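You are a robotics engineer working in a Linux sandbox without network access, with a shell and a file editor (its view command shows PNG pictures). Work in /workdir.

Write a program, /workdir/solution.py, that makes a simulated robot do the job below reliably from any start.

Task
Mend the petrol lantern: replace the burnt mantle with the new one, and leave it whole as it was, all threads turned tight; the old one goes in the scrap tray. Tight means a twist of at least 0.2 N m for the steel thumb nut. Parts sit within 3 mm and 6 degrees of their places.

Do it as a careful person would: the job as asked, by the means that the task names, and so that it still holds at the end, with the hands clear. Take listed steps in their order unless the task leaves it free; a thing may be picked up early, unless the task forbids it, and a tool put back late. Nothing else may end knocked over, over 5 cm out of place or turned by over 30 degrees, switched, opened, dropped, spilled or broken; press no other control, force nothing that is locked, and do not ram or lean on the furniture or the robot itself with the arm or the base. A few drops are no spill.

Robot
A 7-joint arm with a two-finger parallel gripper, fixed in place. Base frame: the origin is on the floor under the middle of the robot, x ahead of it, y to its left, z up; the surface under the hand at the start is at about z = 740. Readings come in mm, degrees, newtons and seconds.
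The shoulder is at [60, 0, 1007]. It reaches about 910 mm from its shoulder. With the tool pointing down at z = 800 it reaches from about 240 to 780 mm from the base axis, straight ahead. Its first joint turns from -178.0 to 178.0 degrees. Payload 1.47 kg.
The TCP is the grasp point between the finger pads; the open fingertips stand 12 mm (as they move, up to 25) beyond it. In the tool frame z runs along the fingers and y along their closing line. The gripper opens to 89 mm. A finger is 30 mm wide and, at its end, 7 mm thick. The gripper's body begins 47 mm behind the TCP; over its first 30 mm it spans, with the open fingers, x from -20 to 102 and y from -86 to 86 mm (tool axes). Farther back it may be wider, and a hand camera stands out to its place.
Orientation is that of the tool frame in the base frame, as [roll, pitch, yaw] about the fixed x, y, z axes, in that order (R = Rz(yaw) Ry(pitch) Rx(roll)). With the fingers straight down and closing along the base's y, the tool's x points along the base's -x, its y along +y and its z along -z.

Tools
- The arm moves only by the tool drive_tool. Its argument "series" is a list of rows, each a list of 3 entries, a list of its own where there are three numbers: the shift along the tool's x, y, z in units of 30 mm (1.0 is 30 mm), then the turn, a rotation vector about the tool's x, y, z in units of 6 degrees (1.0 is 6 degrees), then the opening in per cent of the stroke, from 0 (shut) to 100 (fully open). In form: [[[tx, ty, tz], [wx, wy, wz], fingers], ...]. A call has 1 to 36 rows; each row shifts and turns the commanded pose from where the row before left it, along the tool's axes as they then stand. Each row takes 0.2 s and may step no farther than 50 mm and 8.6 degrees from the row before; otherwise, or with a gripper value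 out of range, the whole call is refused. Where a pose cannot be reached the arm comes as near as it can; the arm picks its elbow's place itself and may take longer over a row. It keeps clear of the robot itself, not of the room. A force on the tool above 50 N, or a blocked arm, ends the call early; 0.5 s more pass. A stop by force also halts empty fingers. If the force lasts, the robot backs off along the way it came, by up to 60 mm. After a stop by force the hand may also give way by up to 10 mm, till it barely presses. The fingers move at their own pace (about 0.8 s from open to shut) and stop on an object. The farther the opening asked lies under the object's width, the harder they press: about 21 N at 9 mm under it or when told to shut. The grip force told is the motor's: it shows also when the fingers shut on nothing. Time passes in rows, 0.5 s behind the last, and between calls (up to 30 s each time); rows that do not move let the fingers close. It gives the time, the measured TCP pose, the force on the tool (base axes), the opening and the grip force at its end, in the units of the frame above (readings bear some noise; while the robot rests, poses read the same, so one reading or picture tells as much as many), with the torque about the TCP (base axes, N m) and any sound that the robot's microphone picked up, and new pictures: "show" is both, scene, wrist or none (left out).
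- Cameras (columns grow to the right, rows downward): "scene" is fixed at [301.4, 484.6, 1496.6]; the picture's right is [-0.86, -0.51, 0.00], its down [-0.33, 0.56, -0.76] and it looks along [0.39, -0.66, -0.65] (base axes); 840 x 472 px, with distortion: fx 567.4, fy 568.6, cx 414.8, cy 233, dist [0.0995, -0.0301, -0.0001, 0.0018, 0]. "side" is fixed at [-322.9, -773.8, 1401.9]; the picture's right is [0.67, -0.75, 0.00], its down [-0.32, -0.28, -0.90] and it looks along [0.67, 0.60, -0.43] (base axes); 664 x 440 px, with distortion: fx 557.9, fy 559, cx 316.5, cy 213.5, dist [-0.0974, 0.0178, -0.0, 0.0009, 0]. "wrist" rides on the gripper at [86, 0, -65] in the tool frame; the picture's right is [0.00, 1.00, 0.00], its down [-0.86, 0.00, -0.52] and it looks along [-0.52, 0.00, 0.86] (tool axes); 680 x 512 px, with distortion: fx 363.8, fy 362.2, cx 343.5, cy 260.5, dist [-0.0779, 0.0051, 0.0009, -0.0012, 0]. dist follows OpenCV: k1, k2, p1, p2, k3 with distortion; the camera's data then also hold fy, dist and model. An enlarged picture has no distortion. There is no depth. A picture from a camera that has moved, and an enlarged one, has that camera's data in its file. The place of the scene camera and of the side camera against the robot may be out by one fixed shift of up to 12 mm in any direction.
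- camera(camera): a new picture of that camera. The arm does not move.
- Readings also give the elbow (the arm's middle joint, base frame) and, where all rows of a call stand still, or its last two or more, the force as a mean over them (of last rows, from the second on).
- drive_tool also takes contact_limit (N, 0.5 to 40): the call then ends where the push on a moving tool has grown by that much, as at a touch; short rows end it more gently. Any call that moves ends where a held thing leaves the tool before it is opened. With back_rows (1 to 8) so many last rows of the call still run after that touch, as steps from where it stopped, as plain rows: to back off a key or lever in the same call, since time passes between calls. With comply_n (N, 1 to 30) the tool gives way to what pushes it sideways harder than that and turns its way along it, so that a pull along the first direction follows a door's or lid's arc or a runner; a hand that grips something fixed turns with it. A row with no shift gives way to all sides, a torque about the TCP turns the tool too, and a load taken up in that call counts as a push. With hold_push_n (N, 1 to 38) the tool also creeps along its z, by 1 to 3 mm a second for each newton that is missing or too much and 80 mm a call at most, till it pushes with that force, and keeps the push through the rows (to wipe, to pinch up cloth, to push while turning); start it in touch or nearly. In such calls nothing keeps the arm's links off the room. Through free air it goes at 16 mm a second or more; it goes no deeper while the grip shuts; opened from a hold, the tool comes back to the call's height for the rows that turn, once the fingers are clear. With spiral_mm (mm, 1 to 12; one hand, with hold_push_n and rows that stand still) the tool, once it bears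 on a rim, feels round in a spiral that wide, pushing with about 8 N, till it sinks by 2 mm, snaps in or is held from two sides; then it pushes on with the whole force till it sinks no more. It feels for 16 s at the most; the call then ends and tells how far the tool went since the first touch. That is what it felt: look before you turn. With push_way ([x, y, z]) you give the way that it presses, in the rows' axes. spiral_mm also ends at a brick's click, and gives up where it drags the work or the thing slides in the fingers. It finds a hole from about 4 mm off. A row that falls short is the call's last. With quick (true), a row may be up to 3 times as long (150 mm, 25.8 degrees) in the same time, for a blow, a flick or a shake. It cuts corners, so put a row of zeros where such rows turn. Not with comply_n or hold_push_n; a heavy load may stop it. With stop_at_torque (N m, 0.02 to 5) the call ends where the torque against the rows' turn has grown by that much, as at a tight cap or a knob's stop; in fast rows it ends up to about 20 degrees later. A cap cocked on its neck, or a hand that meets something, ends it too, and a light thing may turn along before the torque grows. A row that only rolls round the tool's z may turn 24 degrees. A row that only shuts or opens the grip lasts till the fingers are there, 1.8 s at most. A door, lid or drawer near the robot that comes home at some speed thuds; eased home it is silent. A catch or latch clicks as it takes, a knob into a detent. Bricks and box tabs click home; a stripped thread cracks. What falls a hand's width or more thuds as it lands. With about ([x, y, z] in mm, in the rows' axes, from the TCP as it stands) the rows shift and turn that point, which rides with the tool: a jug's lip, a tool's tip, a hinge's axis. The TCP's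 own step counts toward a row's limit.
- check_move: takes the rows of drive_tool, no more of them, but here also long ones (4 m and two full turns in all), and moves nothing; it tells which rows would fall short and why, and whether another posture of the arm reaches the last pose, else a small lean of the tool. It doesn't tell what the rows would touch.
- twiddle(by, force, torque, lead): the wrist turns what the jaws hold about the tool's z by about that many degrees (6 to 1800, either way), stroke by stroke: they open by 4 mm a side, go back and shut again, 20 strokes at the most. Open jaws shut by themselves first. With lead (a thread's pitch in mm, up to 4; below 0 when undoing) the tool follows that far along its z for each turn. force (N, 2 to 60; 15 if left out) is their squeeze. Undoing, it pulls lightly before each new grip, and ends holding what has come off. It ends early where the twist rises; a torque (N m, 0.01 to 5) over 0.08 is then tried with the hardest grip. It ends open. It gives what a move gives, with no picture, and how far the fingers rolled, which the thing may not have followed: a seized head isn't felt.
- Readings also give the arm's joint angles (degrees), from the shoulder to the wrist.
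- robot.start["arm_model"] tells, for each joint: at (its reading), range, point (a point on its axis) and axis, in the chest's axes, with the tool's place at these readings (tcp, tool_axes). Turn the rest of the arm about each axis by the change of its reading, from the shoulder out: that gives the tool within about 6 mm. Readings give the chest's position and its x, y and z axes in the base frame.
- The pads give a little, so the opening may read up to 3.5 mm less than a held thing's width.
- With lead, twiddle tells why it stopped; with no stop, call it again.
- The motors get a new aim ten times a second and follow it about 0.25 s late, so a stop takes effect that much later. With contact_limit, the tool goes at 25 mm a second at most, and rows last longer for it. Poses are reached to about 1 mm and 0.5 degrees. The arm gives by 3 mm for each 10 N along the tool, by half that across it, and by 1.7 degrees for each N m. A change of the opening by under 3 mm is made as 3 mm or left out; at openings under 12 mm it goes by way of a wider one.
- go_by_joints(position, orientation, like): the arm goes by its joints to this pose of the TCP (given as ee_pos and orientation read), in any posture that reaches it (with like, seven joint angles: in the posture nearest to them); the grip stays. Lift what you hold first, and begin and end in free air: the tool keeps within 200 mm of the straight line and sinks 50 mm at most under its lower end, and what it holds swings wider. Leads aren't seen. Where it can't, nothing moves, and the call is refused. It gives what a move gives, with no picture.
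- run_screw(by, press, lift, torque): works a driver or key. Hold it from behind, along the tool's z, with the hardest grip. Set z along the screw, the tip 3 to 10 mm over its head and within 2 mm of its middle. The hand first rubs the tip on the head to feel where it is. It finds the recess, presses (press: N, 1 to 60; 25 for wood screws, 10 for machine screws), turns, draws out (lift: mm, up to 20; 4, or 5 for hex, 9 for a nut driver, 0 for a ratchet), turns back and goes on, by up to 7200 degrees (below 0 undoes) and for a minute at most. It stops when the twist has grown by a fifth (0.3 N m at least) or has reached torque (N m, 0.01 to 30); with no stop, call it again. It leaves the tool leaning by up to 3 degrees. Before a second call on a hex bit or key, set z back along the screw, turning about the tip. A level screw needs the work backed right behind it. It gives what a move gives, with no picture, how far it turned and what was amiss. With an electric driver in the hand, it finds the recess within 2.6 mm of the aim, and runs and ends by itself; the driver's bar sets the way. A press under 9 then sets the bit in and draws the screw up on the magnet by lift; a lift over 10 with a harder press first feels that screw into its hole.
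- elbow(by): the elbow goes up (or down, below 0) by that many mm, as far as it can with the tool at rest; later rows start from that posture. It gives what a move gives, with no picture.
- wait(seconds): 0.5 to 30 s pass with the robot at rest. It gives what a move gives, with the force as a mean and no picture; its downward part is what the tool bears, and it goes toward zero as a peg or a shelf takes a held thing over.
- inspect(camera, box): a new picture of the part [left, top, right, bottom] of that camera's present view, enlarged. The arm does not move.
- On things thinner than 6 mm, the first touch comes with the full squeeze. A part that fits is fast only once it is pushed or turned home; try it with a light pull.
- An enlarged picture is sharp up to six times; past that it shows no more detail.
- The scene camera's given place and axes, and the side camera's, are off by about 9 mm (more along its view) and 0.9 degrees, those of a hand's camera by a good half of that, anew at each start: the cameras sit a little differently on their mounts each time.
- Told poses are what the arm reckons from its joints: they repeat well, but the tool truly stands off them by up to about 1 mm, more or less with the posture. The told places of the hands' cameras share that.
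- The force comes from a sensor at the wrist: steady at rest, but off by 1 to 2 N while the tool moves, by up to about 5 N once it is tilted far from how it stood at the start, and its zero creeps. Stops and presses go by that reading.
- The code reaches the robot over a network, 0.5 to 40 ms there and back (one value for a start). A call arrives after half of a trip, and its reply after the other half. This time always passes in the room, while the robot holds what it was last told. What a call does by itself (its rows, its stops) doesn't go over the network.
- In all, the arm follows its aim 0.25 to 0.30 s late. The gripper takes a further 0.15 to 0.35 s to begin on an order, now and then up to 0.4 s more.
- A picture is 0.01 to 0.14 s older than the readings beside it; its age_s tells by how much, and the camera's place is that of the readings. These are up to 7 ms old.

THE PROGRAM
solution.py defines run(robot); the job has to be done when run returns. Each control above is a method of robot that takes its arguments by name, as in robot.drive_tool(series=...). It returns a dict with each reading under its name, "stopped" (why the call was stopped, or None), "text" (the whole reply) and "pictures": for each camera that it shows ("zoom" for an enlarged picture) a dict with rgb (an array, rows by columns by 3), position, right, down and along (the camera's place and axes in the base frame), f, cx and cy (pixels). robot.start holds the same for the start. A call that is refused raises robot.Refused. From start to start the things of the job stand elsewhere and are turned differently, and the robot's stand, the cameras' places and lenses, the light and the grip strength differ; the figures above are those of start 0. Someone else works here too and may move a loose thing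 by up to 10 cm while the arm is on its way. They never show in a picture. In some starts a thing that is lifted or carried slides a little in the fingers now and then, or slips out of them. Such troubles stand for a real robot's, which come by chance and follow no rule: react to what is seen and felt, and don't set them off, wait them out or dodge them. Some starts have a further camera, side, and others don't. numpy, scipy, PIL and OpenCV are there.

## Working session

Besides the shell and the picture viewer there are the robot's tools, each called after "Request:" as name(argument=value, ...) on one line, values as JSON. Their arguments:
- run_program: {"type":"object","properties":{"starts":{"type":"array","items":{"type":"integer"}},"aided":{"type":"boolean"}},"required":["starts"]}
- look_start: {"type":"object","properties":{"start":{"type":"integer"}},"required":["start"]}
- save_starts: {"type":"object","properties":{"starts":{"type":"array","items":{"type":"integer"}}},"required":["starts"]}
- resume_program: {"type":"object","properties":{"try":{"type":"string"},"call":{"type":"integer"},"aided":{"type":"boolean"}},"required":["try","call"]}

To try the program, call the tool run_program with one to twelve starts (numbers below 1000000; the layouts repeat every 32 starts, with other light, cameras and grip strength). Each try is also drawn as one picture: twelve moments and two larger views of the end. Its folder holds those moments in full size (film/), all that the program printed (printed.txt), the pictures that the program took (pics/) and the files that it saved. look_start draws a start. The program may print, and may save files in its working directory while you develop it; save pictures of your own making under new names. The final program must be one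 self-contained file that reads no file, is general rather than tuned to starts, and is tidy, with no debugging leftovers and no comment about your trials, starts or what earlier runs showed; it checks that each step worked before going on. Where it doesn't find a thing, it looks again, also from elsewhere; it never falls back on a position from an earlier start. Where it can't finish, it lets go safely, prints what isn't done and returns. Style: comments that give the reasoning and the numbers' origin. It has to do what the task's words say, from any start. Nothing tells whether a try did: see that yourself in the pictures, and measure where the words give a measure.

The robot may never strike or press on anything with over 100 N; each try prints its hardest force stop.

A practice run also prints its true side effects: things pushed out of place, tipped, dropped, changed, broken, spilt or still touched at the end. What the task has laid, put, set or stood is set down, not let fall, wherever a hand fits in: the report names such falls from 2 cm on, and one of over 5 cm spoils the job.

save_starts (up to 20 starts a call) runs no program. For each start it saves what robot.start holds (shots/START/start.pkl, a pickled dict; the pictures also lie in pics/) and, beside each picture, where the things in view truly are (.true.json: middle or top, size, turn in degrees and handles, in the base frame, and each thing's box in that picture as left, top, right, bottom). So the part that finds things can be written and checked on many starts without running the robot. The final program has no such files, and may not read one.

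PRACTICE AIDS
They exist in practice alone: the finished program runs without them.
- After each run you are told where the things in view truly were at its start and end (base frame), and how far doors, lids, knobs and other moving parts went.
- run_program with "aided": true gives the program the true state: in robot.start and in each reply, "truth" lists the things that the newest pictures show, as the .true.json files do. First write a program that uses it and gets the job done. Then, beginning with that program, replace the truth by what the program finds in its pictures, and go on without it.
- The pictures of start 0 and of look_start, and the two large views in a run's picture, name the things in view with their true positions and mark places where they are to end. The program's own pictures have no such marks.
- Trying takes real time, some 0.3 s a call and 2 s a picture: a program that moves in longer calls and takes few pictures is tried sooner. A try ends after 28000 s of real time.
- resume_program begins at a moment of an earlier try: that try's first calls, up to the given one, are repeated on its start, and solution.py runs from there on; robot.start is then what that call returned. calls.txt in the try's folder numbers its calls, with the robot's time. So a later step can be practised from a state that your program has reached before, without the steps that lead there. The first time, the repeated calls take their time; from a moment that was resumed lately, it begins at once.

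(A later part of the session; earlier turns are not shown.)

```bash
        grasp is laid down the way round that lets the next grasp do it."""
        hand, held = self.hand, part.held
        axis = held.rot[:, 2]
        stand = -axis[2] > 0.6
        lean = Rotation.align_vectors([UP], [hand.pose.rot @ axis])[0].as_matrix() if stand else np.eye(3)
        rot = lean @ hand.pose.rot @ held.rot
        foot = np.zeros(3) if stand else part.radius * UP - part.height / 2 * rot[:, 2]
        spots = self.free_spots(part)
        if not len(spots):
            raise Trouble(f"there is no free spot for the {part.name}")
        rests = [Pose(spot + turn(a * UP) @ foot, turn(a * UP) @ rot) for spot in spots for a in range(0, 360, 20)]
        poses = [rest @ held.inverse() for rest in rests]
        dislike = np.array([apart(p.pos, hand.pose.pos) / 100
                            + abs(wrap(tool_yaw(p.rot) - tool_yaw(hand.pose.rot))) / 200 for p in poses])
        if not stand and part is self.mantle:
            grasps, dislikes = self.grasps(part, rests[0])
            again = rests[0].inverse() @ grasps[dislikes.argmin()]
            dislike += self.table.costs([rest @ again for rest in rests], part.opening, self.posts(part))
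        cost, i = self.choose(part, poses, dislike)
        if not np.isfinite(cost):
            raise Trouble(f"there is no room to set the {part.name} down")
        hand.travel(poses[i].shifted(back_off(poses[i].rot)))
        self.set_down(part, poses[i])
        part.pose = Pose(at_height(part.pose.pos, rests[i].pos[2]), rests[i].rot)

    # ------------------------------------------------------------ work on the lantern

    def tool_at_lantern(self, part):
        """The hood is held with the jaws along its ears. For the rest the jaws pass between the
        posts, turned 35 off square so that the near stud does not hide the burner."""
        offsets = (-90, 90) if part is self.hood else (-145, -35, 35, 145)
        bearing = azimuth(self.lantern.pos)
        return tool(min(self.lantern.yaw + np.array(offsets), key=lambda y: abs(wrap(y - bearing))))

    def reach_into_lantern(self, part, seat, clear, tilt=0):
        """Bring the open jaws round a part of the lantern, after a look from clear above it."""
        hand = self.hand
        for attempt in range(4):
            rot = self.tool_at_lantern(part) if not tilt else tool(azimuth(self.lantern.pos), tilt)
            hand.grip(part.opening)
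            hand.travel(Pose(self.lantern.apply(seat) + (part.grip_z + clear) * UP, rot))
            if not self.sight_lantern(hand.look(self.lantern.apply(160 * UP), 100)):
                self.seek_lantern()
                continue
            part.pose = self.lantern @ Pose(seat)
            grasp = Pose(part.pose.apply(part.grip_z * UP), rot)
            hand.settle(grasp.shifted(clear * UP), 0.8)
            if not hand.move(grasp, 5, contact_limit=4):
                hand.settle(grasp)
                return
            hand.move(grasp.shifted(clear * UP), 15)
        raise Trouble(f"the jaws do not get round the {part.name}")

    def draw_lantern_near(self):
        """The nuts are turned with the tool upright, which the arm can do out to a radius of 662,
        and the globe is lifted out to 635. A lantern beyond that is carried in by its cap."""
        hand = self.hand
        for attempt in range(4):
            bearing, r = azimuth(self.lantern.pos), radius(self.lantern.pos)
            if r < 640 and max(radius(self.lantern.apply(nut.seat.pos)) for nut in self.nuts) < 666:
                return
            skew = wrap(self.lantern.yaw + 90 - bearing, 180)
            spin = 0 if attempt else -np.clip(skew, -20, 20)
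            inward = r - min(633, 660 - POST_X * abs(np.sin(np.radians(skew + spin))))
            tilt = np.clip((r - 620) / 4, 1, 35)
            self.reach_into_lantern(self.hood, self.hood.seat.pos - 2 * UP, 45, tilt)
            if self.close_on(self.hood):
                # Its 16 N bend the arm by 8 mm, so it hangs free only after more than that.
                start = hand.pose
                held = start.inverse() @ self.lantern
                hand.shift(13 * UP, 2)
                hand.move(Pose(hand.pose.pos - inward * way(bearing), turn(spin * UP) @ start.rot), 8)
                hand.shift((start.pos[2] - hand.pose.pos[2] - 1) * UP, 2, contact_limit=25)
                self.lantern = Pose(at_height((hand.pose @ held).pos, TABLE), turn(spin * UP) @ self.lantern.rot)
                hand.grip(self.hood.opening)
            hand.shift(45 * UP, 15)
            if not self.sight_lantern(hand.look(self.lantern.apply(160 * UP), 100)):
                self.seek_lantern()
        raise Trouble("the lantern could not be brought within reach")

    def lift_out(self, part):
        """Draw the gripped part straight up, clear of what it sat on."""
        hand = self.hand
        start = hand.pose
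        hand.load = part
        # 12 N is less than the lantern weighs, so a part that sticks does not lift it.
        if hand.shift((part.entry + 4) * UP, 2.5, contact_limit=12):
            hand.move(start, 5)
            self.release(part)
            return False
        part.fitted = False
        hand.shift((part.hover - part.entry - 4) * UP, 15)
        return True

    def lift_off(self, part):
        for attempt in range(3):
            self.reach_into_lantern(part, part.seat.pos, 45)
            if self.close_on(part) and self.lift_out(part):
                return
            self.hand.shift(45 * UP, 15)
        raise Trouble(f"the {part.name} does not come off")

    def take_off(self, part):
        """Take a part off the lantern and stand it on the table."""
        try:
            self.unscrew(part) if part.shape is NUT else self.lift_off(part)
            self.park(part)
        except Dropped:
            self.find_dropped(part)
            if part.fitted:
                self.take_off(part)

    def find_dropped(self, part):
        print(f"The {part.name} slipped out of the fingers.")
        part.fitted = False
        self.hand.rise()
        self.hand.grip(part.opening)
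        self.seek(part)

    def scrap_burnt_mantle(self):
        hand, part = self.hand, self.burnt
        for attempt in range(5):
            try:
                self.lift_off(part) if part.fitted else self.take_from_table(part)
                for _ in range(3):
                    here = hand.pose @ part.held
                    low = here.pos[2] - min(here.pos[2], here.apply(27 * UP)[2] - part.radius)
                    rests = [Pose(self.tray + (4 + low) * UP, turn(a * UP) @ here.rot) for a in range(0, 360, 15)]
                    poses = [rest @ part.held.inverse() for rest in rests]
                    poses = [Pose(p.pos, p.rot @ turn([0, t, 0])) for t in (0, 10, 20, 30) for p in poses]
                    self.table.clear_round(self.tray, 50)
                    cost, i = self.choose(part, poses, np.repeat([0, 2, 3, 4], len(rests)))
                    if not np.isfinite(cost):
                        raise Trouble("the scrap tray is out of reach")
                    hand.travel(poses[i].shifted(back_off(poses[i].rot)))
                    found = find_colours([hand.look()], TRAY_COLOURS, self.tray, 130, 0.3)
                    if found and apart(found[0], self.tray) < 18:
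                        self.set_down(part, poses[i])
                        return
                    self.views = [self.look_down_on(self.tray, None, z=1100)]
                    self.find_tray()
                raise Trouble("the scrap tray does not stay in sight")
            except Dropped:
                self.find_dropped(part)
        raise Trouble("the burnt mantle could not be carried to the tray")

    def measure_held(self, part, picture):
        """See whether the part has slid or swung in the jaws, and mask it for the lantern's fit."""
        hand = self.hand
        pose = hand.pose @ part.held
        share = refine(picture, part.shape, pose, (0.1, 0.1, 0.1, 0, 0, 0), reaches=(0.4,))[0]
        x, y, z = hand.pose.rot.T
        pad = hand.pose.apply(10 * UP)
        swung = [Pose(pad + turn(a * y) @ (pose.pos - pad), turn(a * y) @ pose.rot) for a in range(-24, 25, 4)]
        freedom = (2, 0.3, 2, 2 if part is self.hood else 0.3, 3, 2 if part is self.hood else 0)
        free_share, free = match(picture, part.shape, swung, grid(14, 1.2, x, z), 1.2, freedom, hand.pose.rot)
        if free_share > share + 0.1:
            share, pose = free_share, free
            part.held = hand.pose.inverse() @ pose
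        if not part.shape.glass:
            for middle, profile, _ in part.shape.bodies[:1]:
                picture.cover(pose.apply(np.vstack([ring(r + 0.5, h) for r, h in profile])))
            if part is self.hood:
                picture.cover(pose.apply(box((-66.5, 66.5), (-13.5, 13.5), (0, 3))))
        return share >= 0.75 * FIT

    def goal_for(self, part, height):
        """The tool pose that holds the part upright, that high over its seat."""
        hand = self.hand
        now = hand.pose @ part.held
        lean = Rotation.align_vectors([UP], [now.rot[:, 2]])[0].as_matrix()
        if part is self.hood:
            spin = wrap(self.lantern.yaw - heading(lean @ now.rot[:, 0]))
        else:
            spin = wrap(tool_yaw(self.tool_at_lantern(part)) - tool_yaw(lean @ hand.pose.rot))
        seat = Pose(self.lantern.apply(part.seat.pos + height * UP), turn(spin * UP) @ lean @ now.rot)
        return seat @ part.held.inverse()

    def insert(self, part):
        """Put the held part on its seat and let go. False if it has to be gripped anew."""
        hand = self.hand
        hand.travel(self.goal_for(part, part.hover))
        # If it lands on an edge, the next tries aim a little to each side.
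        for aside in [np.zeros(3)] * 2 + list(ring(1.0, 0, 4)) + list(ring(1.8, 0, 6)):
            picture = hand.look(self.lantern.apply(part.seat.pos + (part.hover + 10) * UP), part.radius + 50)
            if not self.measure_held(part, picture) or (hand.pose @ part.held).lean > 15:
                return False
            if not self.sight_lantern(picture):
                self.seek_lantern()
                hand.travel(self.goal_for(part, part.hover))
                continue
            goal = self.goal_for(part, 0).shifted(aside)
            hand.settle(goal.shifted(part.hover * UP), 0.8)
            if not hand.move(goal.shifted((part.entry + 5) * UP), 5, contact_limit=4):
                hand.settle(goal.shifted((part.entry + 4) * UP), 0.25)
                self.lower(part.entry + 10, 6)
            if hand.pose.pos[2] - goal.pos[2] < 3:
                self.release(part)
                part.fitted = True
                return True
            hand.move(goal.shifted(part.hover * UP), 10)
        return False

    def put_on(self, part):
        """Fetch a part from the table and put it on the lantern."""
        hand = self.hand
        for attempt in range(8):
            try:
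                self.take_from_table(part)
                # Only a grasp from straight above fits between the posts.
                if part.held.rot[2, 2] < -0.99 and self.insert(part):
                    if part.shape is not NUT:
                        hand.shift(45 * UP, 15)
                    return
                self.park(part)
            except Dropped:
                self.find_dropped(part)
        raise Trouble(f"the {part.name} does not go into its place")

    # ------------------------------------------------------------ the nuts

    def stroke(self, nut, sense, push=0, **limits):
        """Grip the nut anew and turn it by 300, most of the last joint's range; 1 tightens."""
        hand = self.hand
        hand.grip(32)  # any wider, and the circling fingers would brush the hood's cap
        hand.roll(-sense * 150 - hand.last_joint)
        hand.settle(Pose(nut.pose.apply(nut.grip_z * UP), tool(tool_yaw(hand.pose.rot))), 0.4)
        if not self.close_on(nut):
            raise Trouble("a nut is not between the jaws")
        if push:
            hand.shift(-push * UP, push)
        before = hand.last_joint
        stopped = hand.roll(sense * 150 - before, **limits)
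        return stopped, abs(hand.last_joint - before) / 360

    def sight_nut_in_jaws(self, nut):
        """Two views half a turn apart put the nut on the tool's axis, whatever error is left in
        the camera, and correct the camera just where held parts are seen later."""
        hand, key = self.hand, 2 * nut.side
        hand.grip(32)
        for joint in (-30, 150):
            hand.roll(joint - hand.last_joint)
            hand.drive([hand.row()])
            self.sight_nut(key, hand.look(nut.middle, 35), hand.pose, nut.pose.pos)
        places = self.adjust_mount()
        if key in places:
            nut.pose = Pose(at_height(places[key], nut.pose.pos[2]))

    def unscrew(self, nut):
        hand = self.hand
        self.reach_into_lantern(nut, at_height(nut.seat.pos, NUT_Z), 40)
        self.sight_nut_in_jaws(nut)
        turns = 0
        for _ in range(16):
            twist = hand.twist
            turned = self.stroke(nut, -1)[1]
            # A loose nut takes next to no twist; with more, the jaws have only slipped round it.
            if abs(hand.twist) < 0.1:
                turns += turned
                nut.pose = Pose(at_height(nut.pose.pos, TABLE + NUT_Z + min(turns, NUT_TURNS + 0.5)))
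            if turns > NUT_TURNS - 0.5:
                start = hand.pose
                if not hand.shift(3 * UP, 0.6, contact_limit=3):
                    if self.lift_out(nut):
                        return
                else:
                    hand.move(start)
        raise Trouble("a nut does not come off")

    def nut_height(self, nut):
        """How far the nut between the open jaws stands over its tightened place."""
        tight = Pose(at_height(nut.pose.pos, TABLE + NUT_Z))
        shifts = np.arange(-3, 16, 0.5)[:, None] * UP
        share, pose = match(self.hand.look(nut.middle, 35), NUT, [tight], shifts, 0.5, (0.3, 0.3, 3, 0, 0, 0))
        return pose.pos[2] - tight.pos[2] if share >= 0.75 * FIT else None

    def screw_on(self, nut):
        hand = self.hand
        self.put_on(nut)
        nut.pose = Pose(at_height(nut.pose.pos, TABLE + NUT_Z + NUT_TURNS))
        turns = 0
        for _ in range(14):
            stopped, turned = self.stroke(nut, 1, push=1 if turns < 1.5 else 0, stop_at_torque=0.12)
            turns += turned
            nut.pose = Pose(at_height(nut.pose.pos, TABLE + NUT_Z + max(NUT_TURNS - turns, 0)))
            if stopped:
                hand.grip(32)
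                height = self.nut_height(nut)
                if height is None or height < 1.5:
                    break
        else:
            raise Trouble("a nut does not run down its stud")
        nut.pose = Pose(at_height(nut.pose.pos, TABLE + NUT_Z))
        twist = self.tighten(nut)
        hand.grip(32)
        hand.shift(40 * UP, 15)
        print(f"A nut is tightened with {twist:.2f} N m.")

    def tighten(self, nut):
        """Turn on in small steps, reading the twist. The jaws slip at 0.22 to 0.3 N m."""
        hand, most = self.hand, 0
        hand.grip(32)
        hand.roll(-90 - hand.last_joint)
        hand.settle(Pose(nut.pose.apply(nut.grip_z * UP), tool(tool_yaw(hand.pose.rot))))
        rest = hand.twist
        self.close_on(nut)
        for _ in range(50):
            hand.roll(2.5)
            most = max(most, rest - hand.twist)
            if most >= 0.28:
                break
        return most

    def check(self):
        picture = self.look_down_on(self.lantern.apply(NUT_Z * UP), 110, z=1100)
        if not self.sight_lantern(picture):
            raise Trouble("the lantern does not look whole")

    def let_go(self):
        """Set down whatever is held and take the hand out of the way."""
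        hand = self.hand
        try:
            if hand.load:
                self.park(hand.load)
            else:
                hand.grip(min(hand.width + 8, STROKE))
            hand.rise()
        except (Trouble, Dropped, self.robot.Refused) as why:
            print(f"The hand could not be cleared: {why}")


def run(robot):
    job = Job(robot)
    steps = [("find the lantern", job.survey),
             ("find the scrap tray", job.find_tray),
             ("find the new mantle", job.find_mantle),
             ("bring the lantern within reach", job.draw_lantern_near),
             ("take the first nut off", lambda: job.take_off(job.nuts[0])),
             ("take the second nut off", lambda: job.take_off(job.nuts[1])),
             ("take the hood off", lambda: job.take_off(job.hood)),
             ("take the globe off", lambda: job.take_off(job.globe)),
             ("put the burnt mantle in the tray", job.scrap_burnt_mantle),
             ("put the new mantle on", lambda: job.put_on(job.mantle)),
             ("put the globe on", lambda: job.put_on(job.globe)),
             ("put the hood on", lambda: job.put_on(job.hood)),
             ("screw the first nut on", lambda: job.screw_on(job.nuts[0])),
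             ("screw the second nut on", lambda: job.screw_on(job.nuts[1])),
             ("check the lantern", job.check)]
    for i, (_, step) in enumerate(steps):
        try:
            step()
        except (Trouble, robot.Refused) as why:
            job.let_go()
            print(f"Stopped: {why}. Not done: {'; '.join(name for name, _ in steps[i:])}.")
            return
    print("The lantern is mended.")
E
cat > dev/hooks.py <<'E'


# ---- development hooks (not part of the final program)
import sys as _sys, pickle as _pickle, traceback as _tb, time as _time
np.set_printoptions(suppress=True, precision=2, linewidth=200)
_LOG = []; _TXT = []; _N = [0]; _T = [0.0]
def _who():
    f = _sys._getframe(2); n = []
    while f:
        if f.f_code.co_name[0] not in '_<' and f.f_code.co_name != 'run' and f.f_code.co_filename == _who.__code__.co_filename: n.append(f.f_code.co_name)
        f = f.f_back
    return '<'.join(n[:3])
def _say(*a): _TXT.append(f"{_T[0]:6.1f} " + ' '.join(str(x) for x in a))
class _Robot:
    def __init__(s, r): s._r = r; s.start = r.start; s.Refused = r.Refused
    def __getattr__(s, k):
        def call(**kw):
            r = getattr(s._r, k)(**kw); _T[0] = r.get('t', _T[0])
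            if 'ee_pos' in r:
                ex = {a: b for a, b in r.items() if a.startswith(('out of', 'sound', 'heard'))}
                lim = {a: b for a, b in kw.items() if a not in ('series', 'position', 'orientation', 'like')}
                _say('  ', _who(), len(kw.get('series', [])), lim or '', r['ee_pos'], r['orientation'], 'F', r['force'], 'M', r['moment'][2], 'w', r['gripper_width'], 'q', [round(x) for x in r['joint angles']], (r['stopped'] or '')[:70], ex or '', [l for l in r['text'].split('\n') if 'sound' in l or 'hear' in l] or '')
            if r.get('truth'): _say('TRUTH', [(t['name'].split()[-1] if 'mantle' not in t['name'] else t['name'], t['centre'], t['yaw'], t['tilt']) for t in r['truth'] if 'centre' in t and t['name'].split()[-1] in ('nut', 'hood', 'globe', 'mantle', 'lantern')])
            return r
        return call
_look = Hand.look
def _look2(s, *a, **k):
    p = _look(s, *a, **k); _N[0] += 1; p.n = _N[0]; _say('PICTURE', p.n, _who())
    _LOG.append(('pic', p.n, _who(), (s.pose.pos, s.pose.rot), (s.mount.pos, s.mount.rot), s.width, s.wood)); return p
Hand.look = _look2
_refine = refine
def refine(picture, shape, pose, freedom, *a, **k):
    share, p = _refine(picture, shape, pose, freedom, *a, **k)
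    name = next((n for n in ('NUT', 'HOOD', 'GLOBE', 'MANTLE') if globals()[n] is shape), 'LANTERN')
    _say('FIT', getattr(picture, 'n', 0), name, f'{share:.2f}', p.pos, f'yaw {p.yaw:.1f} lean {p.lean:.1f}', _who())
    _LOG.append(('fit', getattr(picture, 'n', 0), name, _who(), share, (p.pos, p.rot), (picture.camera.pos, picture.camera.rot), ([(m[0], q, c) for m, q, c in shape.bodies], shape.lines, shape.glass), np.packbits(picture.covered)))
    return share, p
_choose = Job.choose
def _choose2(s, part, poses, dislike):
    c, i = _choose(s, part, poses, dislike); p = poses[i]
    _say('CHOOSE', part.name, f'{c:.1f} of it dislike {dislike[i]:.1f}', p.pos, 'rel %.0f tilt %.0f' % (wrap(tool_yaw(p.rot) - azimuth(p.pos)), np.degrees(np.arccos(min(1, -p.rot[2, 2])))), _who()); return c, i
Job.choose = _choose2
_run = run
def run(robot):
    try: _run(_Robot(robot))
    except Exception: print(_tb.format_exc()[-700:])
    open('trace.txt', 'w').write('\n'.join(_TXT)); _pickle.dump(_LOG, open('log.pkl', 'wb'))
E
cat > dev/build.sh <<'E'
#!/bin/bash
cd /workdir; cat src/[a-f]_*.py > solution.py; [ "$1" = final ] || cat dev/hooks.py >> solution.py; python3 -m py_compile solution.py && wc -l solution.py; rm -rf __pycache__
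E
chmod +x dev/build.sh; dev/build.sh
cat > dev/t7.py <<'E'
exec(open('/workdir/dev/vis.py').read())
for s in range(32):
    d=pickle.load(open(f'/workdir/shots/{s}/start.pkl','rb')); c=None
    for f in glob.glob(f'/workdir/shots/{s}/pics/*.true.json'):
        j=json.load(open(f)); j=j if isinstance(j,list) else j.get('things',j)
        for t in j:
            if t['name']=='red petrol lantern': c=np.array(t['centre'],float)
    ahead=polar(550,azimuth(np.array(d['ee_pos'])),740); out=[]
    for ks in (list(d['pictures']),['scene','wrist']):
        f=find_colours([Picture(d['pictures'][k]) for k in ks],LANTERN_COLOURS,ahead,750,.1); out.append([int(apart(p,c)) for p in f])
    print(s,out,end='; ')
print()
for s,f in logs().items():
    log=pickle.load(open(f,'rb')); pics=[Picture(e[5]['wrist']) for e in log if e[0]=='survey']
    w=np.median([p.tints()[::4,::4] for p in pics],(0,1,2))
    for p in pics: p.wood=w
    c=np.array(T(log,'red petrol lantern')['centre'],float); t0=time.time()
    print(s,[[int(apart(p,np.array(t,float))) for p in find_colours(pics,pat,c,480,l)] for pat,l,t in((LANTERN_COLOURS,.15,c),(TRAY_COLOURS,.3,T(log,'lamp scrap')['top']),(MANTLE_COLOURS,.2,T(log,'new mantle')['centre']))],'%.1f'%(time.time()-t0),end='; ')
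E
python3 dev/t7.py
```

```text
1415 solution.py
0 [[11], [11]]; 1 [[5, 71], [7]]; 2 [[31], [29, 251]]; 3 [[2, 66], [2, 68]]; 4 [[7], [13, 78]]; 5 [[11, 78], [12]]; 6 [[20], [17]]; 7 [[30, 103], [30]]; 8 [[16], [19, 77]]; 9 [[19, 85], [9, 85]]; 10 [[9], [9]]; 11 [[2], [2]]; 12 [[5], [3]]; 13 [[10], [9]]; 14 [[13], [13, 78]]; 15 [[10], [13]]; 16 [[10, 78], [8, 75]]; 17 [[5], [8]]; 18 [[6], [9]]; 19 [[15], [8]]; 20 [[24, 70], [30, 43]]; 21 [[8], [4, 72, 246, 70]]; 22 [[4], [4, 105]]; 23 [[12], [25, 67]]; 24 [[8, 77, 197, 93], [9, 93, 55]]; 25 [[4, 65], [5]]; 26 [[4], [1]]; 27 [[9], [8]]; 28 [[9], [9, 279, 65]]; 29 [[36], [37, 97]]; 30 [[23], [23]]; 31 [[3], [8]]; 
13 [[4], [1, 457, 372, 66], [395, 340, 87, 16]] 0.4; 14 [[4, 183], [6, 403, 663, 408], [3, 569, 198, 187]] 0.3; 2 [[10], [11, 468, 418, 408], [6, 413, 614, 290]] 0.4; 32 [[4], [10, 587, 533, 469], [361, 677, 550, 435]] 0.8; 33 [[3], [8, 456, 414, 484], [4, 625, 77, 455]] 0.8; 35 [[8], [9, 246, 323, 680], [9, 334, 662, 552]] 0.8; 36 [[6], [484, 9, 532, 475], [437, 308, 4, 332]] 0.8; 37 [[4], [13, 591, 226, 448], [10, 364, 635, 524]] 0.7; 39 [[10], [9, 502, 549, 502], [12, 281, 377, 432]] 0.8; 40 [[0], [3, 488, 525, 499], [5, 419, 514, 254]] 0.8; 41 [[4], [6, 568, 319, 385], [10, 340, 378, 517]] 0.8; 42 [[9], [7, 259, 587, 452], [367, 423, 266, 553]] 0.8; 43 [[1], [4, 615, 530, 270], [299, 509, 7, 409]] 0.7; 50 [[9], [10, 323, 248, 629], [8, 249, 636, 518]] 0.6; 57 [[6], [3, 576, 651, 538], [3, 197, 219, 102]] 0.5; 
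```

```bash
cd /workdir && wc -l src/*.py dev/*.py dev/build.sh && cat src/a_basics.py src/b_shapes.py src/c_vision.py
```

```text
   103 src/a_basics.py
   104 src/b_shapes.py
   213 src/c_vision.py
   141 src/d_hand.py
    88 src/e_table.py
   719 src/f_job.py
    56 dev/arm2.py
    22 dev/e1.py
    48 dev/e10.py
    43 dev/e11.py
    39 dev/e2.py
    30 dev/e3.py
    25 dev/e4.py
    42 dev/e5.py
    21 dev/e6.py
    28 dev/e7.py
    16 dev/e8.py
    28 dev/e9.py
    47 dev/hooks.py
    43 dev/lib0.py
    75 dev/lib1.py
    12 dev/mont.py
    17 dev/ortho.py
    17 dev/t1.py
    10 dev/t2.py
    19 dev/t3.py
    32 dev/t4.py
     9 dev/t5.py
    14 dev/t6.py
    18 dev/t7.py
    47 dev/vis.py
     2 dev/build.sh
  2128 total
import itertools

import cv2
import numpy as np
from scipy.optimize import least_squares
from scipy.spatial.transform import Rotation

# Lengths are in mm, angles in degrees, forces in N, all in the robot's base frame.
TABLE = 740.0                              # height of the table top, as given
SHOULDER = np.array([60.0, 0.0, 1007.0])   # as given; the first joint's axis runs through it
UP = np.array([0.0, 0.0, 1.0])
STROKE = 88.8                              # the jaws' reading when fully open


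class Trouble(Exception):
    """A step that did not work and cannot be made good."""


def turn(vector):
    return Rotation.from_rotvec(vector, degrees=True).as_matrix()


def turn_of(matrix):
    return Rotation.from_matrix(matrix).as_rotvec(degrees=True)


def wrap(angle, span=360):
    return (angle + span / 2) % span - span / 2


def length(v):
    return np.linalg.norm(v, axis=-1)


def unit(v):
    return v / np.maximum(length(v), 1e-9)[..., None]


def way(angle):
    """The level direction with that heading."""
    a = np.radians(angle)
    return np.stack([np.cos(a), np.sin(a), 0 * a], -1)


def heading(v):
    return np.degrees(np.arctan2(v[..., 1], v[..., 0]))


def azimuth(p):
    return heading(p - SHOULDER)


def radius(p):
    return length((p - SHOULDER)[..., :2])


def apart(p, q):
    """Distance as seen from above."""
    return length((p - q)[..., :2])


def at_height(p, z):
    return np.array([p[0], p[1], z])


def polar(r, angle, z):
    return at_height(SHOULDER + r * way(angle), z)


def tool(yaw, tilt=0):
    """Fingers down, camera towards yaw; tilt swings the fingers that way and the camera up."""
    return turn(yaw * UP) @ np.diag([1.0, -1.0, -1.0]) @ turn([0, tilt, 0])


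def tool_yaw(rot):
    return heading(rot[:, 1]) + 90


class Pose:
    """A place and an orientation; a part's z axis is its axis of turning."""

    def __init__(self, pos, rot=np.eye(3)):
        self.pos, self.rot = np.array(pos, float), rot

    def __matmul__(self, other):
        return Pose(self.apply(other.pos), self.rot @ other.rot)

    def apply(self, points):
        return self.pos + points @ self.rot.T

    def inverse(self):
        return Pose(-self.pos @ self.rot, self.rot.T)

    def shifted(self, by):
        return Pose(self.pos + by, self.rot)

    @property
    def yaw(self):
        return heading(self.rot[:, 0])

    @property
    def lean(self):
        return np.degrees(np.arccos(np.clip(self.rot[2, 2], -1, 1)))


# ---------------------------------------------------------------- the parts' shapes

class Shape:
    """Turned bodies and straight edges; tells which edges a camera would see.

    A body is (x offset, profile, indices of sharp corners); a profile lists (radius, height)
    from the bottom up.
    """

    def __init__(self, bodies, lines=(), glass=False):
        self.bodies = [(np.array([x, 0.0, 0.0]), np.array(p, float), s) for x, p, s in bodies]
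        self.lines = np.array(lines, float).reshape(-1, 2, 3)
        self.glass = glass

    def edges(self, eye, spacing):
        """Points on the visible edges and the edges' directions, in the part's frame."""
        points, tangents = [], []

        def add_line(a, b):
            n = max(1, int(length(b - a) / spacing))
            points.append(a + (np.arange(n)[:, None] + 0.5) / n * (b - a))
            tangents.append(np.tile(unit(b - a), (n, 1)))

        for middle, profile, sharp in self.bodies:
            e = eye - middle
            normals = np.diff(profile, axis=0)[:, ::-1] * [1, -1]
            for i, (r, z) in enumerate(profile):
                if r == 0:
                    continue
                angles = np.linspace(0, 360, int(np.clip(6.3 * r / spacing, 16, 90)), endpoint=False)
                out = way(angles)
                facing = [(out @ e - r) * nr + (e[2] - z) * nz > 0
                          for nr, nz in normals[max(i - 1, 0):i + 1]]
                shown = facing[0] | facing[-1] | self.glass if i in sharp else facing[0] ^ facing[-1]
                points.append(middle + r * out[shown] + z * UP)
                tangents.append(way(angles[shown] + 90))
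            # A cone's outline is made of the two lines along which its face is seen edge on.
            for a, b, (nr, nz) in zip(profile, profile[1:], normals):
                cos = (a[0] - nz * (e[2] - a[1]) / nr) / max(length(e[:2]), 1e-6) if nr else 2
                if abs(cos) < 1:
                    for out in way(heading(e) + np.degrees(np.arccos(cos)) * np.array([-1, 1])):
                        add_line(middle + a[0] * out + a[1] * UP, middle + b[0] * out + b[1] * UP)
        for a, b in self.lines:
            add_line(a, b)
        points, tangents = np.vstack(points), np.vstack(tangents)
        seen = np.ones(len(points), bool) if self.glass else ~self.hides(points, eye)
        return points[seen], tangents[seen]

    def hides(self, points, eye):
        """Whether the way from each point to the eye leads through one of the bodies."""
        steps = np.r_[1:12:1.5, 12:150:3]
        ray = points[:, None] + unit(eye - points)[:, None] * steps[:, None]
        hidden = np.zeros(len(points), bool)
        for middle, profile, _ in self.bodies:
            wall = np.interp(ray[..., 2], profile[:, 1], profile[:, 0], left=0, right=0)
            hidden |= (apart(ray, middle) < wall - 0.3).any(1)
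        return hidden


def ear(side, z):
    corners = [(side * x, y, z) for x, y in ((39, -13), (66, -13), (66, 13), (39, 13))]
    return list(zip(corners, corners[1:]))


def raised(profile, by):
    return [(r, z + by) for r, z in profile]


# The sizes were measured in close-ups of the parts. Each part's origin is the middle of its
# foot. The lantern's x axis runs through its two posts, which end in M6 studs.
POST_X, PLATE_Z, BURNER_Z, PIN_Z, HOOD_Z, NUT_Z, STUD_Z = 53.0, 105, 119, 139, 189, 192, 206
NUT_BODY = [(6.75, 0), (6.75, 7), (12.5, 7.5), (12.5, 17.3), (11.9, 18), (3.3, 18)], (2, 3, 4, 5)
HOOD_BODY = [(41, 0), (41, 4.4), (16.8, 19), (16.8, 40), (21, 40), (21, 43.2), (14, 46.5), (0, 48)], (1, 2, 5)
MANTLE_BODY = [(10, 0), (10, 12), (13, 18), (13, 34), (11, 40), (6.5, 44.5), (0, 46)], (0, 1)
EAR_HOLE = [(3.7, 3), (3.6, 3)], (1,)
PLATE = [(61, 101), (61, PLATE_Z), (0, PLATE_Z)], (1,)
RING = [(34, PLATE_Z), (34, 111), (31, 111)], (1, 2)
PIN = [(10.5, PLATE_Z), (10.5, 118), (9.5, BURNER_Z), (5, BURNER_Z), (5, 137.5), (3.5, PIN_Z), (0, PIN_Z)], (1, 4, 5)
POST = [(5.25, PLATE_Z), (5.25, 188), (4.5, HOOD_Z), (0, HOOD_Z)], (1, 2)
STUD = [(3, NUT_Z), (3, 205), (2, STUD_Z), (0, STUD_Z)], (2,)

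NUT = Shape([(0, *NUT_BODY)])
HOOD = Shape([(0, *HOOD_BODY), (-POST_X, *EAR_HOLE), (POST_X, *EAR_HOLE)], ear(-1, 3) + ear(1, 3))
GLOBE = Shape([(0, [(29, 0), (29, 82), (26.5, 82)], (0, 1, 2))], glass=True)
MANTLE = Shape([(0, *MANTLE_BODY)])


def lantern_shape(hood, nut_sides, mantle):
    """The lantern as it looks with these parts on it; the glass is too faint to count."""
    bodies, lines = [(0, *PLATE)], []
    for side in (-1, 1):
        bodies.append((side * POST_X, raised(NUT_BODY[0], NUT_Z), NUT_BODY[1]) if side in nut_sides
                      else (side * POST_X, *STUD))
        if hood:
            lines += ear(side, NUT_Z)
        else:
            bodies.append((side * POST_X, *POST))
    if hood:
        bodies.append((0, raised(HOOD_BODY[0], HOOD_Z), HOOD_BODY[1]))
    else:
        bodies += [(0, *RING), (0, raised(MANTLE_BODY[0], BURNER_Z), ()) if mantle else (0, *PIN)]
    return Shape(bodies, lines)


# ---------------------------------------------------------------- finding edges of known shapes

class Picture:
    """One picture with its camera; camera is the pose of the axes right, down and along."""

    def __init__(self, data, camera=None, wood=0.0):
        self.rgb = data["rgb"]
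        self.camera = camera or Pose(data["position"], np.c_[data["right"], data["down"], data["along"]])
        self.focal = np.array([data["f"], data.get("fy", data["f"])])
        self.centre = np.array([data["cx"], data["cy"]])
        self.dist = data.get("dist", np.zeros(5))
        self.size = np.array(self.rgb.shape[1::-1])
        # In logarithms an edge is as strong in the shade as in the light; 12 damps the grain.
        self.log = np.log(self.rgb.astype(np.float32) + 12)
        self.covered = np.zeros(self.rgb.shape[:2], np.uint8)
        self.wood = wood

    def tints(self):
        """Redness, warmth and lightness of each pixel, less those of the table's wood."""
        r, g, b = np.moveaxis(cv2.GaussianBlur(self.log, (0, 0), 1.0), 2, 0)
        # With the weight 0.6, wood and grey both have a redness of zero.
        return np.dstack([r - g - 0.6 * (g - b), r - b, (r + g + b) / 3]) - self.wood

    def project(self, points):
        d = (points - self.camera.pos) @ self.camera.rot
        depth = np.maximum(d[..., 2], 1e-3)
        x, y = d[..., 0] / depth, d[..., 1] / depth
        k1, k2, p1, p2 = self.dist[:4]
        r2 = np.minimum(x * x + y * y, 2)  # the lens formula folds back far outside the picture
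        gain = 1 + k1 * r2 + k2 * r2 * r2
        bent = np.stack([x * gain + 2 * p1 * x * y + p2 * (r2 + 2 * x * x) * (r2 < 2),
                         y * gain + 2 * p2 * x * y + p1 * (r2 + 2 * y * y) * (r2 < 2)], -1)
        return np.clip(self.centre + self.focal * bent, -9999, 9999)

    def scale(self, point):
        """Pixels per mm at that point."""
        return self.focal[0] / max((point - self.camera.pos) @ self.camera.rot[:, 2], 30)

    def cover(self, points):
        """Mark what lies behind the convex body with these corners as not seen."""
        hull = cv2.convexHull(self.project(points).astype(np.int32))
        cv2.fillConvexPoly(self.covered, hull, 1)

    def lookup(self, image, uv):
        """The image's values at those pixels, and whether each of them is in sight."""
        i = np.clip(np.rint(uv).astype(int), 0, self.size - 1)
        seen = ((uv > 1) & (uv < self.size - 2)).all(-1) & (self.covered[i[..., 1], i[..., 0]] == 0)
        return image[i[..., 1], i[..., 0]], seen

    def gradient(self, blur):
        smooth = cv2.GaussianBlur(self.log, (0, 0), blur)
        return (cv2.Sobel(smooth, cv2.CV_32F, 1, 0) * (blur / 8),
                cv2.Sobel(smooth, cv2.CV_32F, 0, 1) * (blur / 8))

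    def edges(self, shape, pose, spacing):
        """The shape's edge points in its own frame, and their normals in the picture."""
        points, tangents = shape.edges(pose.inverse().apply(self.camera.pos), spacing)
        along = unit(self.project(pose.apply(points + 0.1 * tangents)) - self.project(pose.apply(points)))
        return points, along[:, ::-1] * [1, -1]


# A step of 10 % in brightness or colour gives a gradient of about this much (see gradient).
FAINT = 0.03


def sweep(picture, shape, poses, shifts, step):
    """Try each pose at each shift; return the score and the pose of the best match.

    An edge point scores up to 1 where the picture's edge runs its way and down to -1 where it
    runs across, so that clutter averages out.
    """
    gx, gy = picture.gradient(max(1.0, 0.6 * step * picture.scale(poses[0].pos)))
    xx, yy, xy = (gx * gx).sum(2), (gy * gy).sum(2), (gx * gy).sum(2)
    field = ((xx - yy) + 2j * xy) / (xx + yy + FAINT ** 2)
    best = (-1.0, poses[0])
    for pose in poses:
        # The outline changes with the direction of view, so it is renewed every 40 mm.
        tiles = np.round(shifts / 40)
        for tile in np.unique(tiles, axis=0):
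            group = shifts[(tiles == tile).all(1)]
            points, normals = picture.edges(shape, pose.shifted(group.mean(0)), max(step, 1.5))
            value, seen = picture.lookup(field, picture.project(pose.apply(points) + group[:, None]))
            match = (value * (normals[:, 0] - 1j * normals[:, 1]) ** 2).real * seen
            score = match.sum(1) / np.maximum(seen.sum(1), 0.7 * len(points) + 1)
            if score.max() > best[0]:
                best = (score.max(), pose.shifted(group[score.argmax()]))
    return best


def grid(reach, step, a=np.array([1.0, 0, 0]), b=np.array([0, 1.0, 0])):
    """Shifts that cover a disc in the plane of a and b."""
    ticks = step * np.arange(-int(reach / step), int(reach / step) + 1)
    u, v = [m.ravel() for m in np.meshgrid(ticks, ticks)]
    keep = np.hypot(u, v) <= reach + step / 2
    return u[keep, None] * a + v[keep, None] * b


def refine(picture, shape, pose, freedom, frame=np.eye(3), reaches=(1.5, 1.0, 0.6, 0.4, 0.4)):
    """Pull the shape's edges onto the picture's. Returns the share that fits and the pose.

    freedom tells how far the part may be expected to differ from pose, along and about the axes
    of frame; reaches, how far an edge is looked for in each round.
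    """
    freedom = np.array(freedom, float)
    scale = picture.scale(pose.pos)
    gx, gy = picture.gradient(1.2)

    def moved(q):
        q = q * freedom
        return Pose(pose.pos + frame @ q[:3], turn(frame @ q[3:]) @ pose.rot)

    q, share = np.zeros(6), 0.0
    for reach in reaches:
        points, normals = picture.edges(shape, moved(q), 1.0)
        uv = picture.project(moved(q).apply(points))
        seen = picture.lookup(gx, uv)[1]
        if seen.sum() < 20:
            return 0.0, pose
        points, normals, uv = points[seen], normals[seen], uv[seen]
        span = max(reach * scale, 2.0)
        offsets = np.linspace(-span, span, 17)
        line = (uv[:, None] + normals[:, None] * offsets[:, None]).astype(np.float32)
        a, b = (cv2.remap(g, line, None, cv2.INTER_LINEAR) for g in (gx, gy))
        nx, ny = normals[:, None, None, 0], normals[:, None, None, 1]
        across, along = length(a * nx + b * ny), length(a * ny - b * nx)
        peak = (across[:, 1:-1] >= across[:, :-2]) & (across[:, 1:-1] > across[:, 2:])
        peak &= (across > np.maximum(2 * along, FAINT / 2))[:, 1:-1]
        merit = peak * np.sqrt(across[:, 1:-1]) * np.exp(-(offsets[1:-1] / span) ** 2)
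        i, k = np.arange(len(uv)), merit.argmax(1) + 1
        left, top, right = across[i, k - 1], across[i, k], across[i, k + 1]
        miss = offsets[k] + (right - left) / np.maximum(2 * top - left - right, 1e-9) * span / 16
        weight = peak.any(1) * top / (top + FAINT)
        slope = np.stack([((picture.project(moved(q + 0.01 * e).apply(points)) - uv) * normals).sum(1)
                          for e in np.eye(6)], 1) / 0.01
        # Neighbouring points err together, so each counts as if it were only good to 0.6 mm.
        noise, change = max(0.6 * scale, 1.5), np.zeros(6)
        for _ in range(6):
            w = weight / (1 + ((miss - slope @ change) / (0.4 * span)) ** 2) ** 2 / noise ** 2
            change = np.linalg.solve(slope.T * w @ slope + np.eye(6), slope.T * w @ miss - q)
        q = q + change
        share = np.mean(peak.any(1) & (np.abs(miss - slope @ change) < max(0.3 * scale, 1.2)))
    return share, moved(q)


def match(picture, shape, poses, shifts, step, freedom, frame=np.eye(3)):
    """A sweep, finer ones round its result, and the final fit."""
    score, pose = sweep(picture, shape, poses, shifts, step)
    free = [axis for axis, f in zip(frame.T, freedom[:3]) if f >= 1][:2]
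    while step > 0.8:
        step /= 2
        near = [sum(c * axis for c, axis in zip(cs, free))
                for cs in itertools.product(step * np.arange(-3, 4), repeat=len(free))]
        turns = [turn(sign * step * 1.5 * axis) for axis, f in zip(frame.T, freedom[3:]) if f >= 1
                 for sign in (-2, -1, 1, 2)]
        score, pose = sweep(picture, shape, [pose] + [Pose(pose.pos, t @ pose.rot) for t in turns],
                            np.array(near), step)
    return refine(picture, shape, pose, freedom, frame)


# ---------------------------------------------------------------- finding things by colour

# Against the wood, the red paint has a redness of 0.6 to 0.8, the mantle a warmth of -0.4 and a
# lightness of 0.3 to 0.5, the tray -0.5 for both. The limits lie about half way.
def is_red(t):
    return t[..., 0] > 0.3


def is_grey(t):
    return (t[..., 1] < -0.2) & (t[..., 0] < 0.2)


def is_white(t):
    return is_grey(t) & (t[..., 2] > -0.15)


def is_dark(t):
    return is_grey(t) & (t[..., 2] < -0.25)


def is_wood(t):
    return (np.abs(t[..., 0]) < 0.1) & (np.abs(t[..., 1]) < 0.2) & (t[..., 2] > -0.35)


def ring(r, z, n=16):
    return r * way(np.arange(n) * 360 / n) + z * UP


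# What is expected at which points round a thing's foot.
LANTERN_COLOURS = [(np.vstack([ring(12, 234, 4), ring(30, 199, 8)]), is_red), (ring(64, 35), is_red),
                   (ring(115, 0), lambda t: ~is_red(t))]
TRAY_COLOURS = [(np.vstack([ring(20, 15, 6), ring(46, 22)]), is_dark), (ring(100, 15, 24), is_wood)]
MANTLE_COLOURS = [(ring(5, 20, 5), is_white), (ring(42, 10), is_wood), (ring(38, 20), lambda t: ~is_white(t))]


def find_colours(pictures, pattern, around, reach, least):
    """The places on the table, best first, at which the pattern scores at least that much."""
    places = at_height(around, TABLE) + grid(reach, 6)
    score = np.ones(len(places))
    tints = [picture.tints() for picture in pictures]
    for points, test in pattern:
        hits = count = 0
        for picture, tint in zip(pictures, tints):
            value, seen = picture.lookup(tint, picture.project(places[:, None] + points))
            hits, count = hits + (test(value) & seen).sum(1), count + seen.sum(1)
        places, score = places[hits > 0], (score * hits / np.maximum(count, 0.6 * len(points)))[hits > 0]
    found = []
    while len(found) < 4 and len(score) and score.max() >= least:
        near = apart(places, places[score.argmax()]) < 70
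        found.append(places[near & (score >= 0.9 * score.max())].mean(0))
        score[near] = 0
    return found
```

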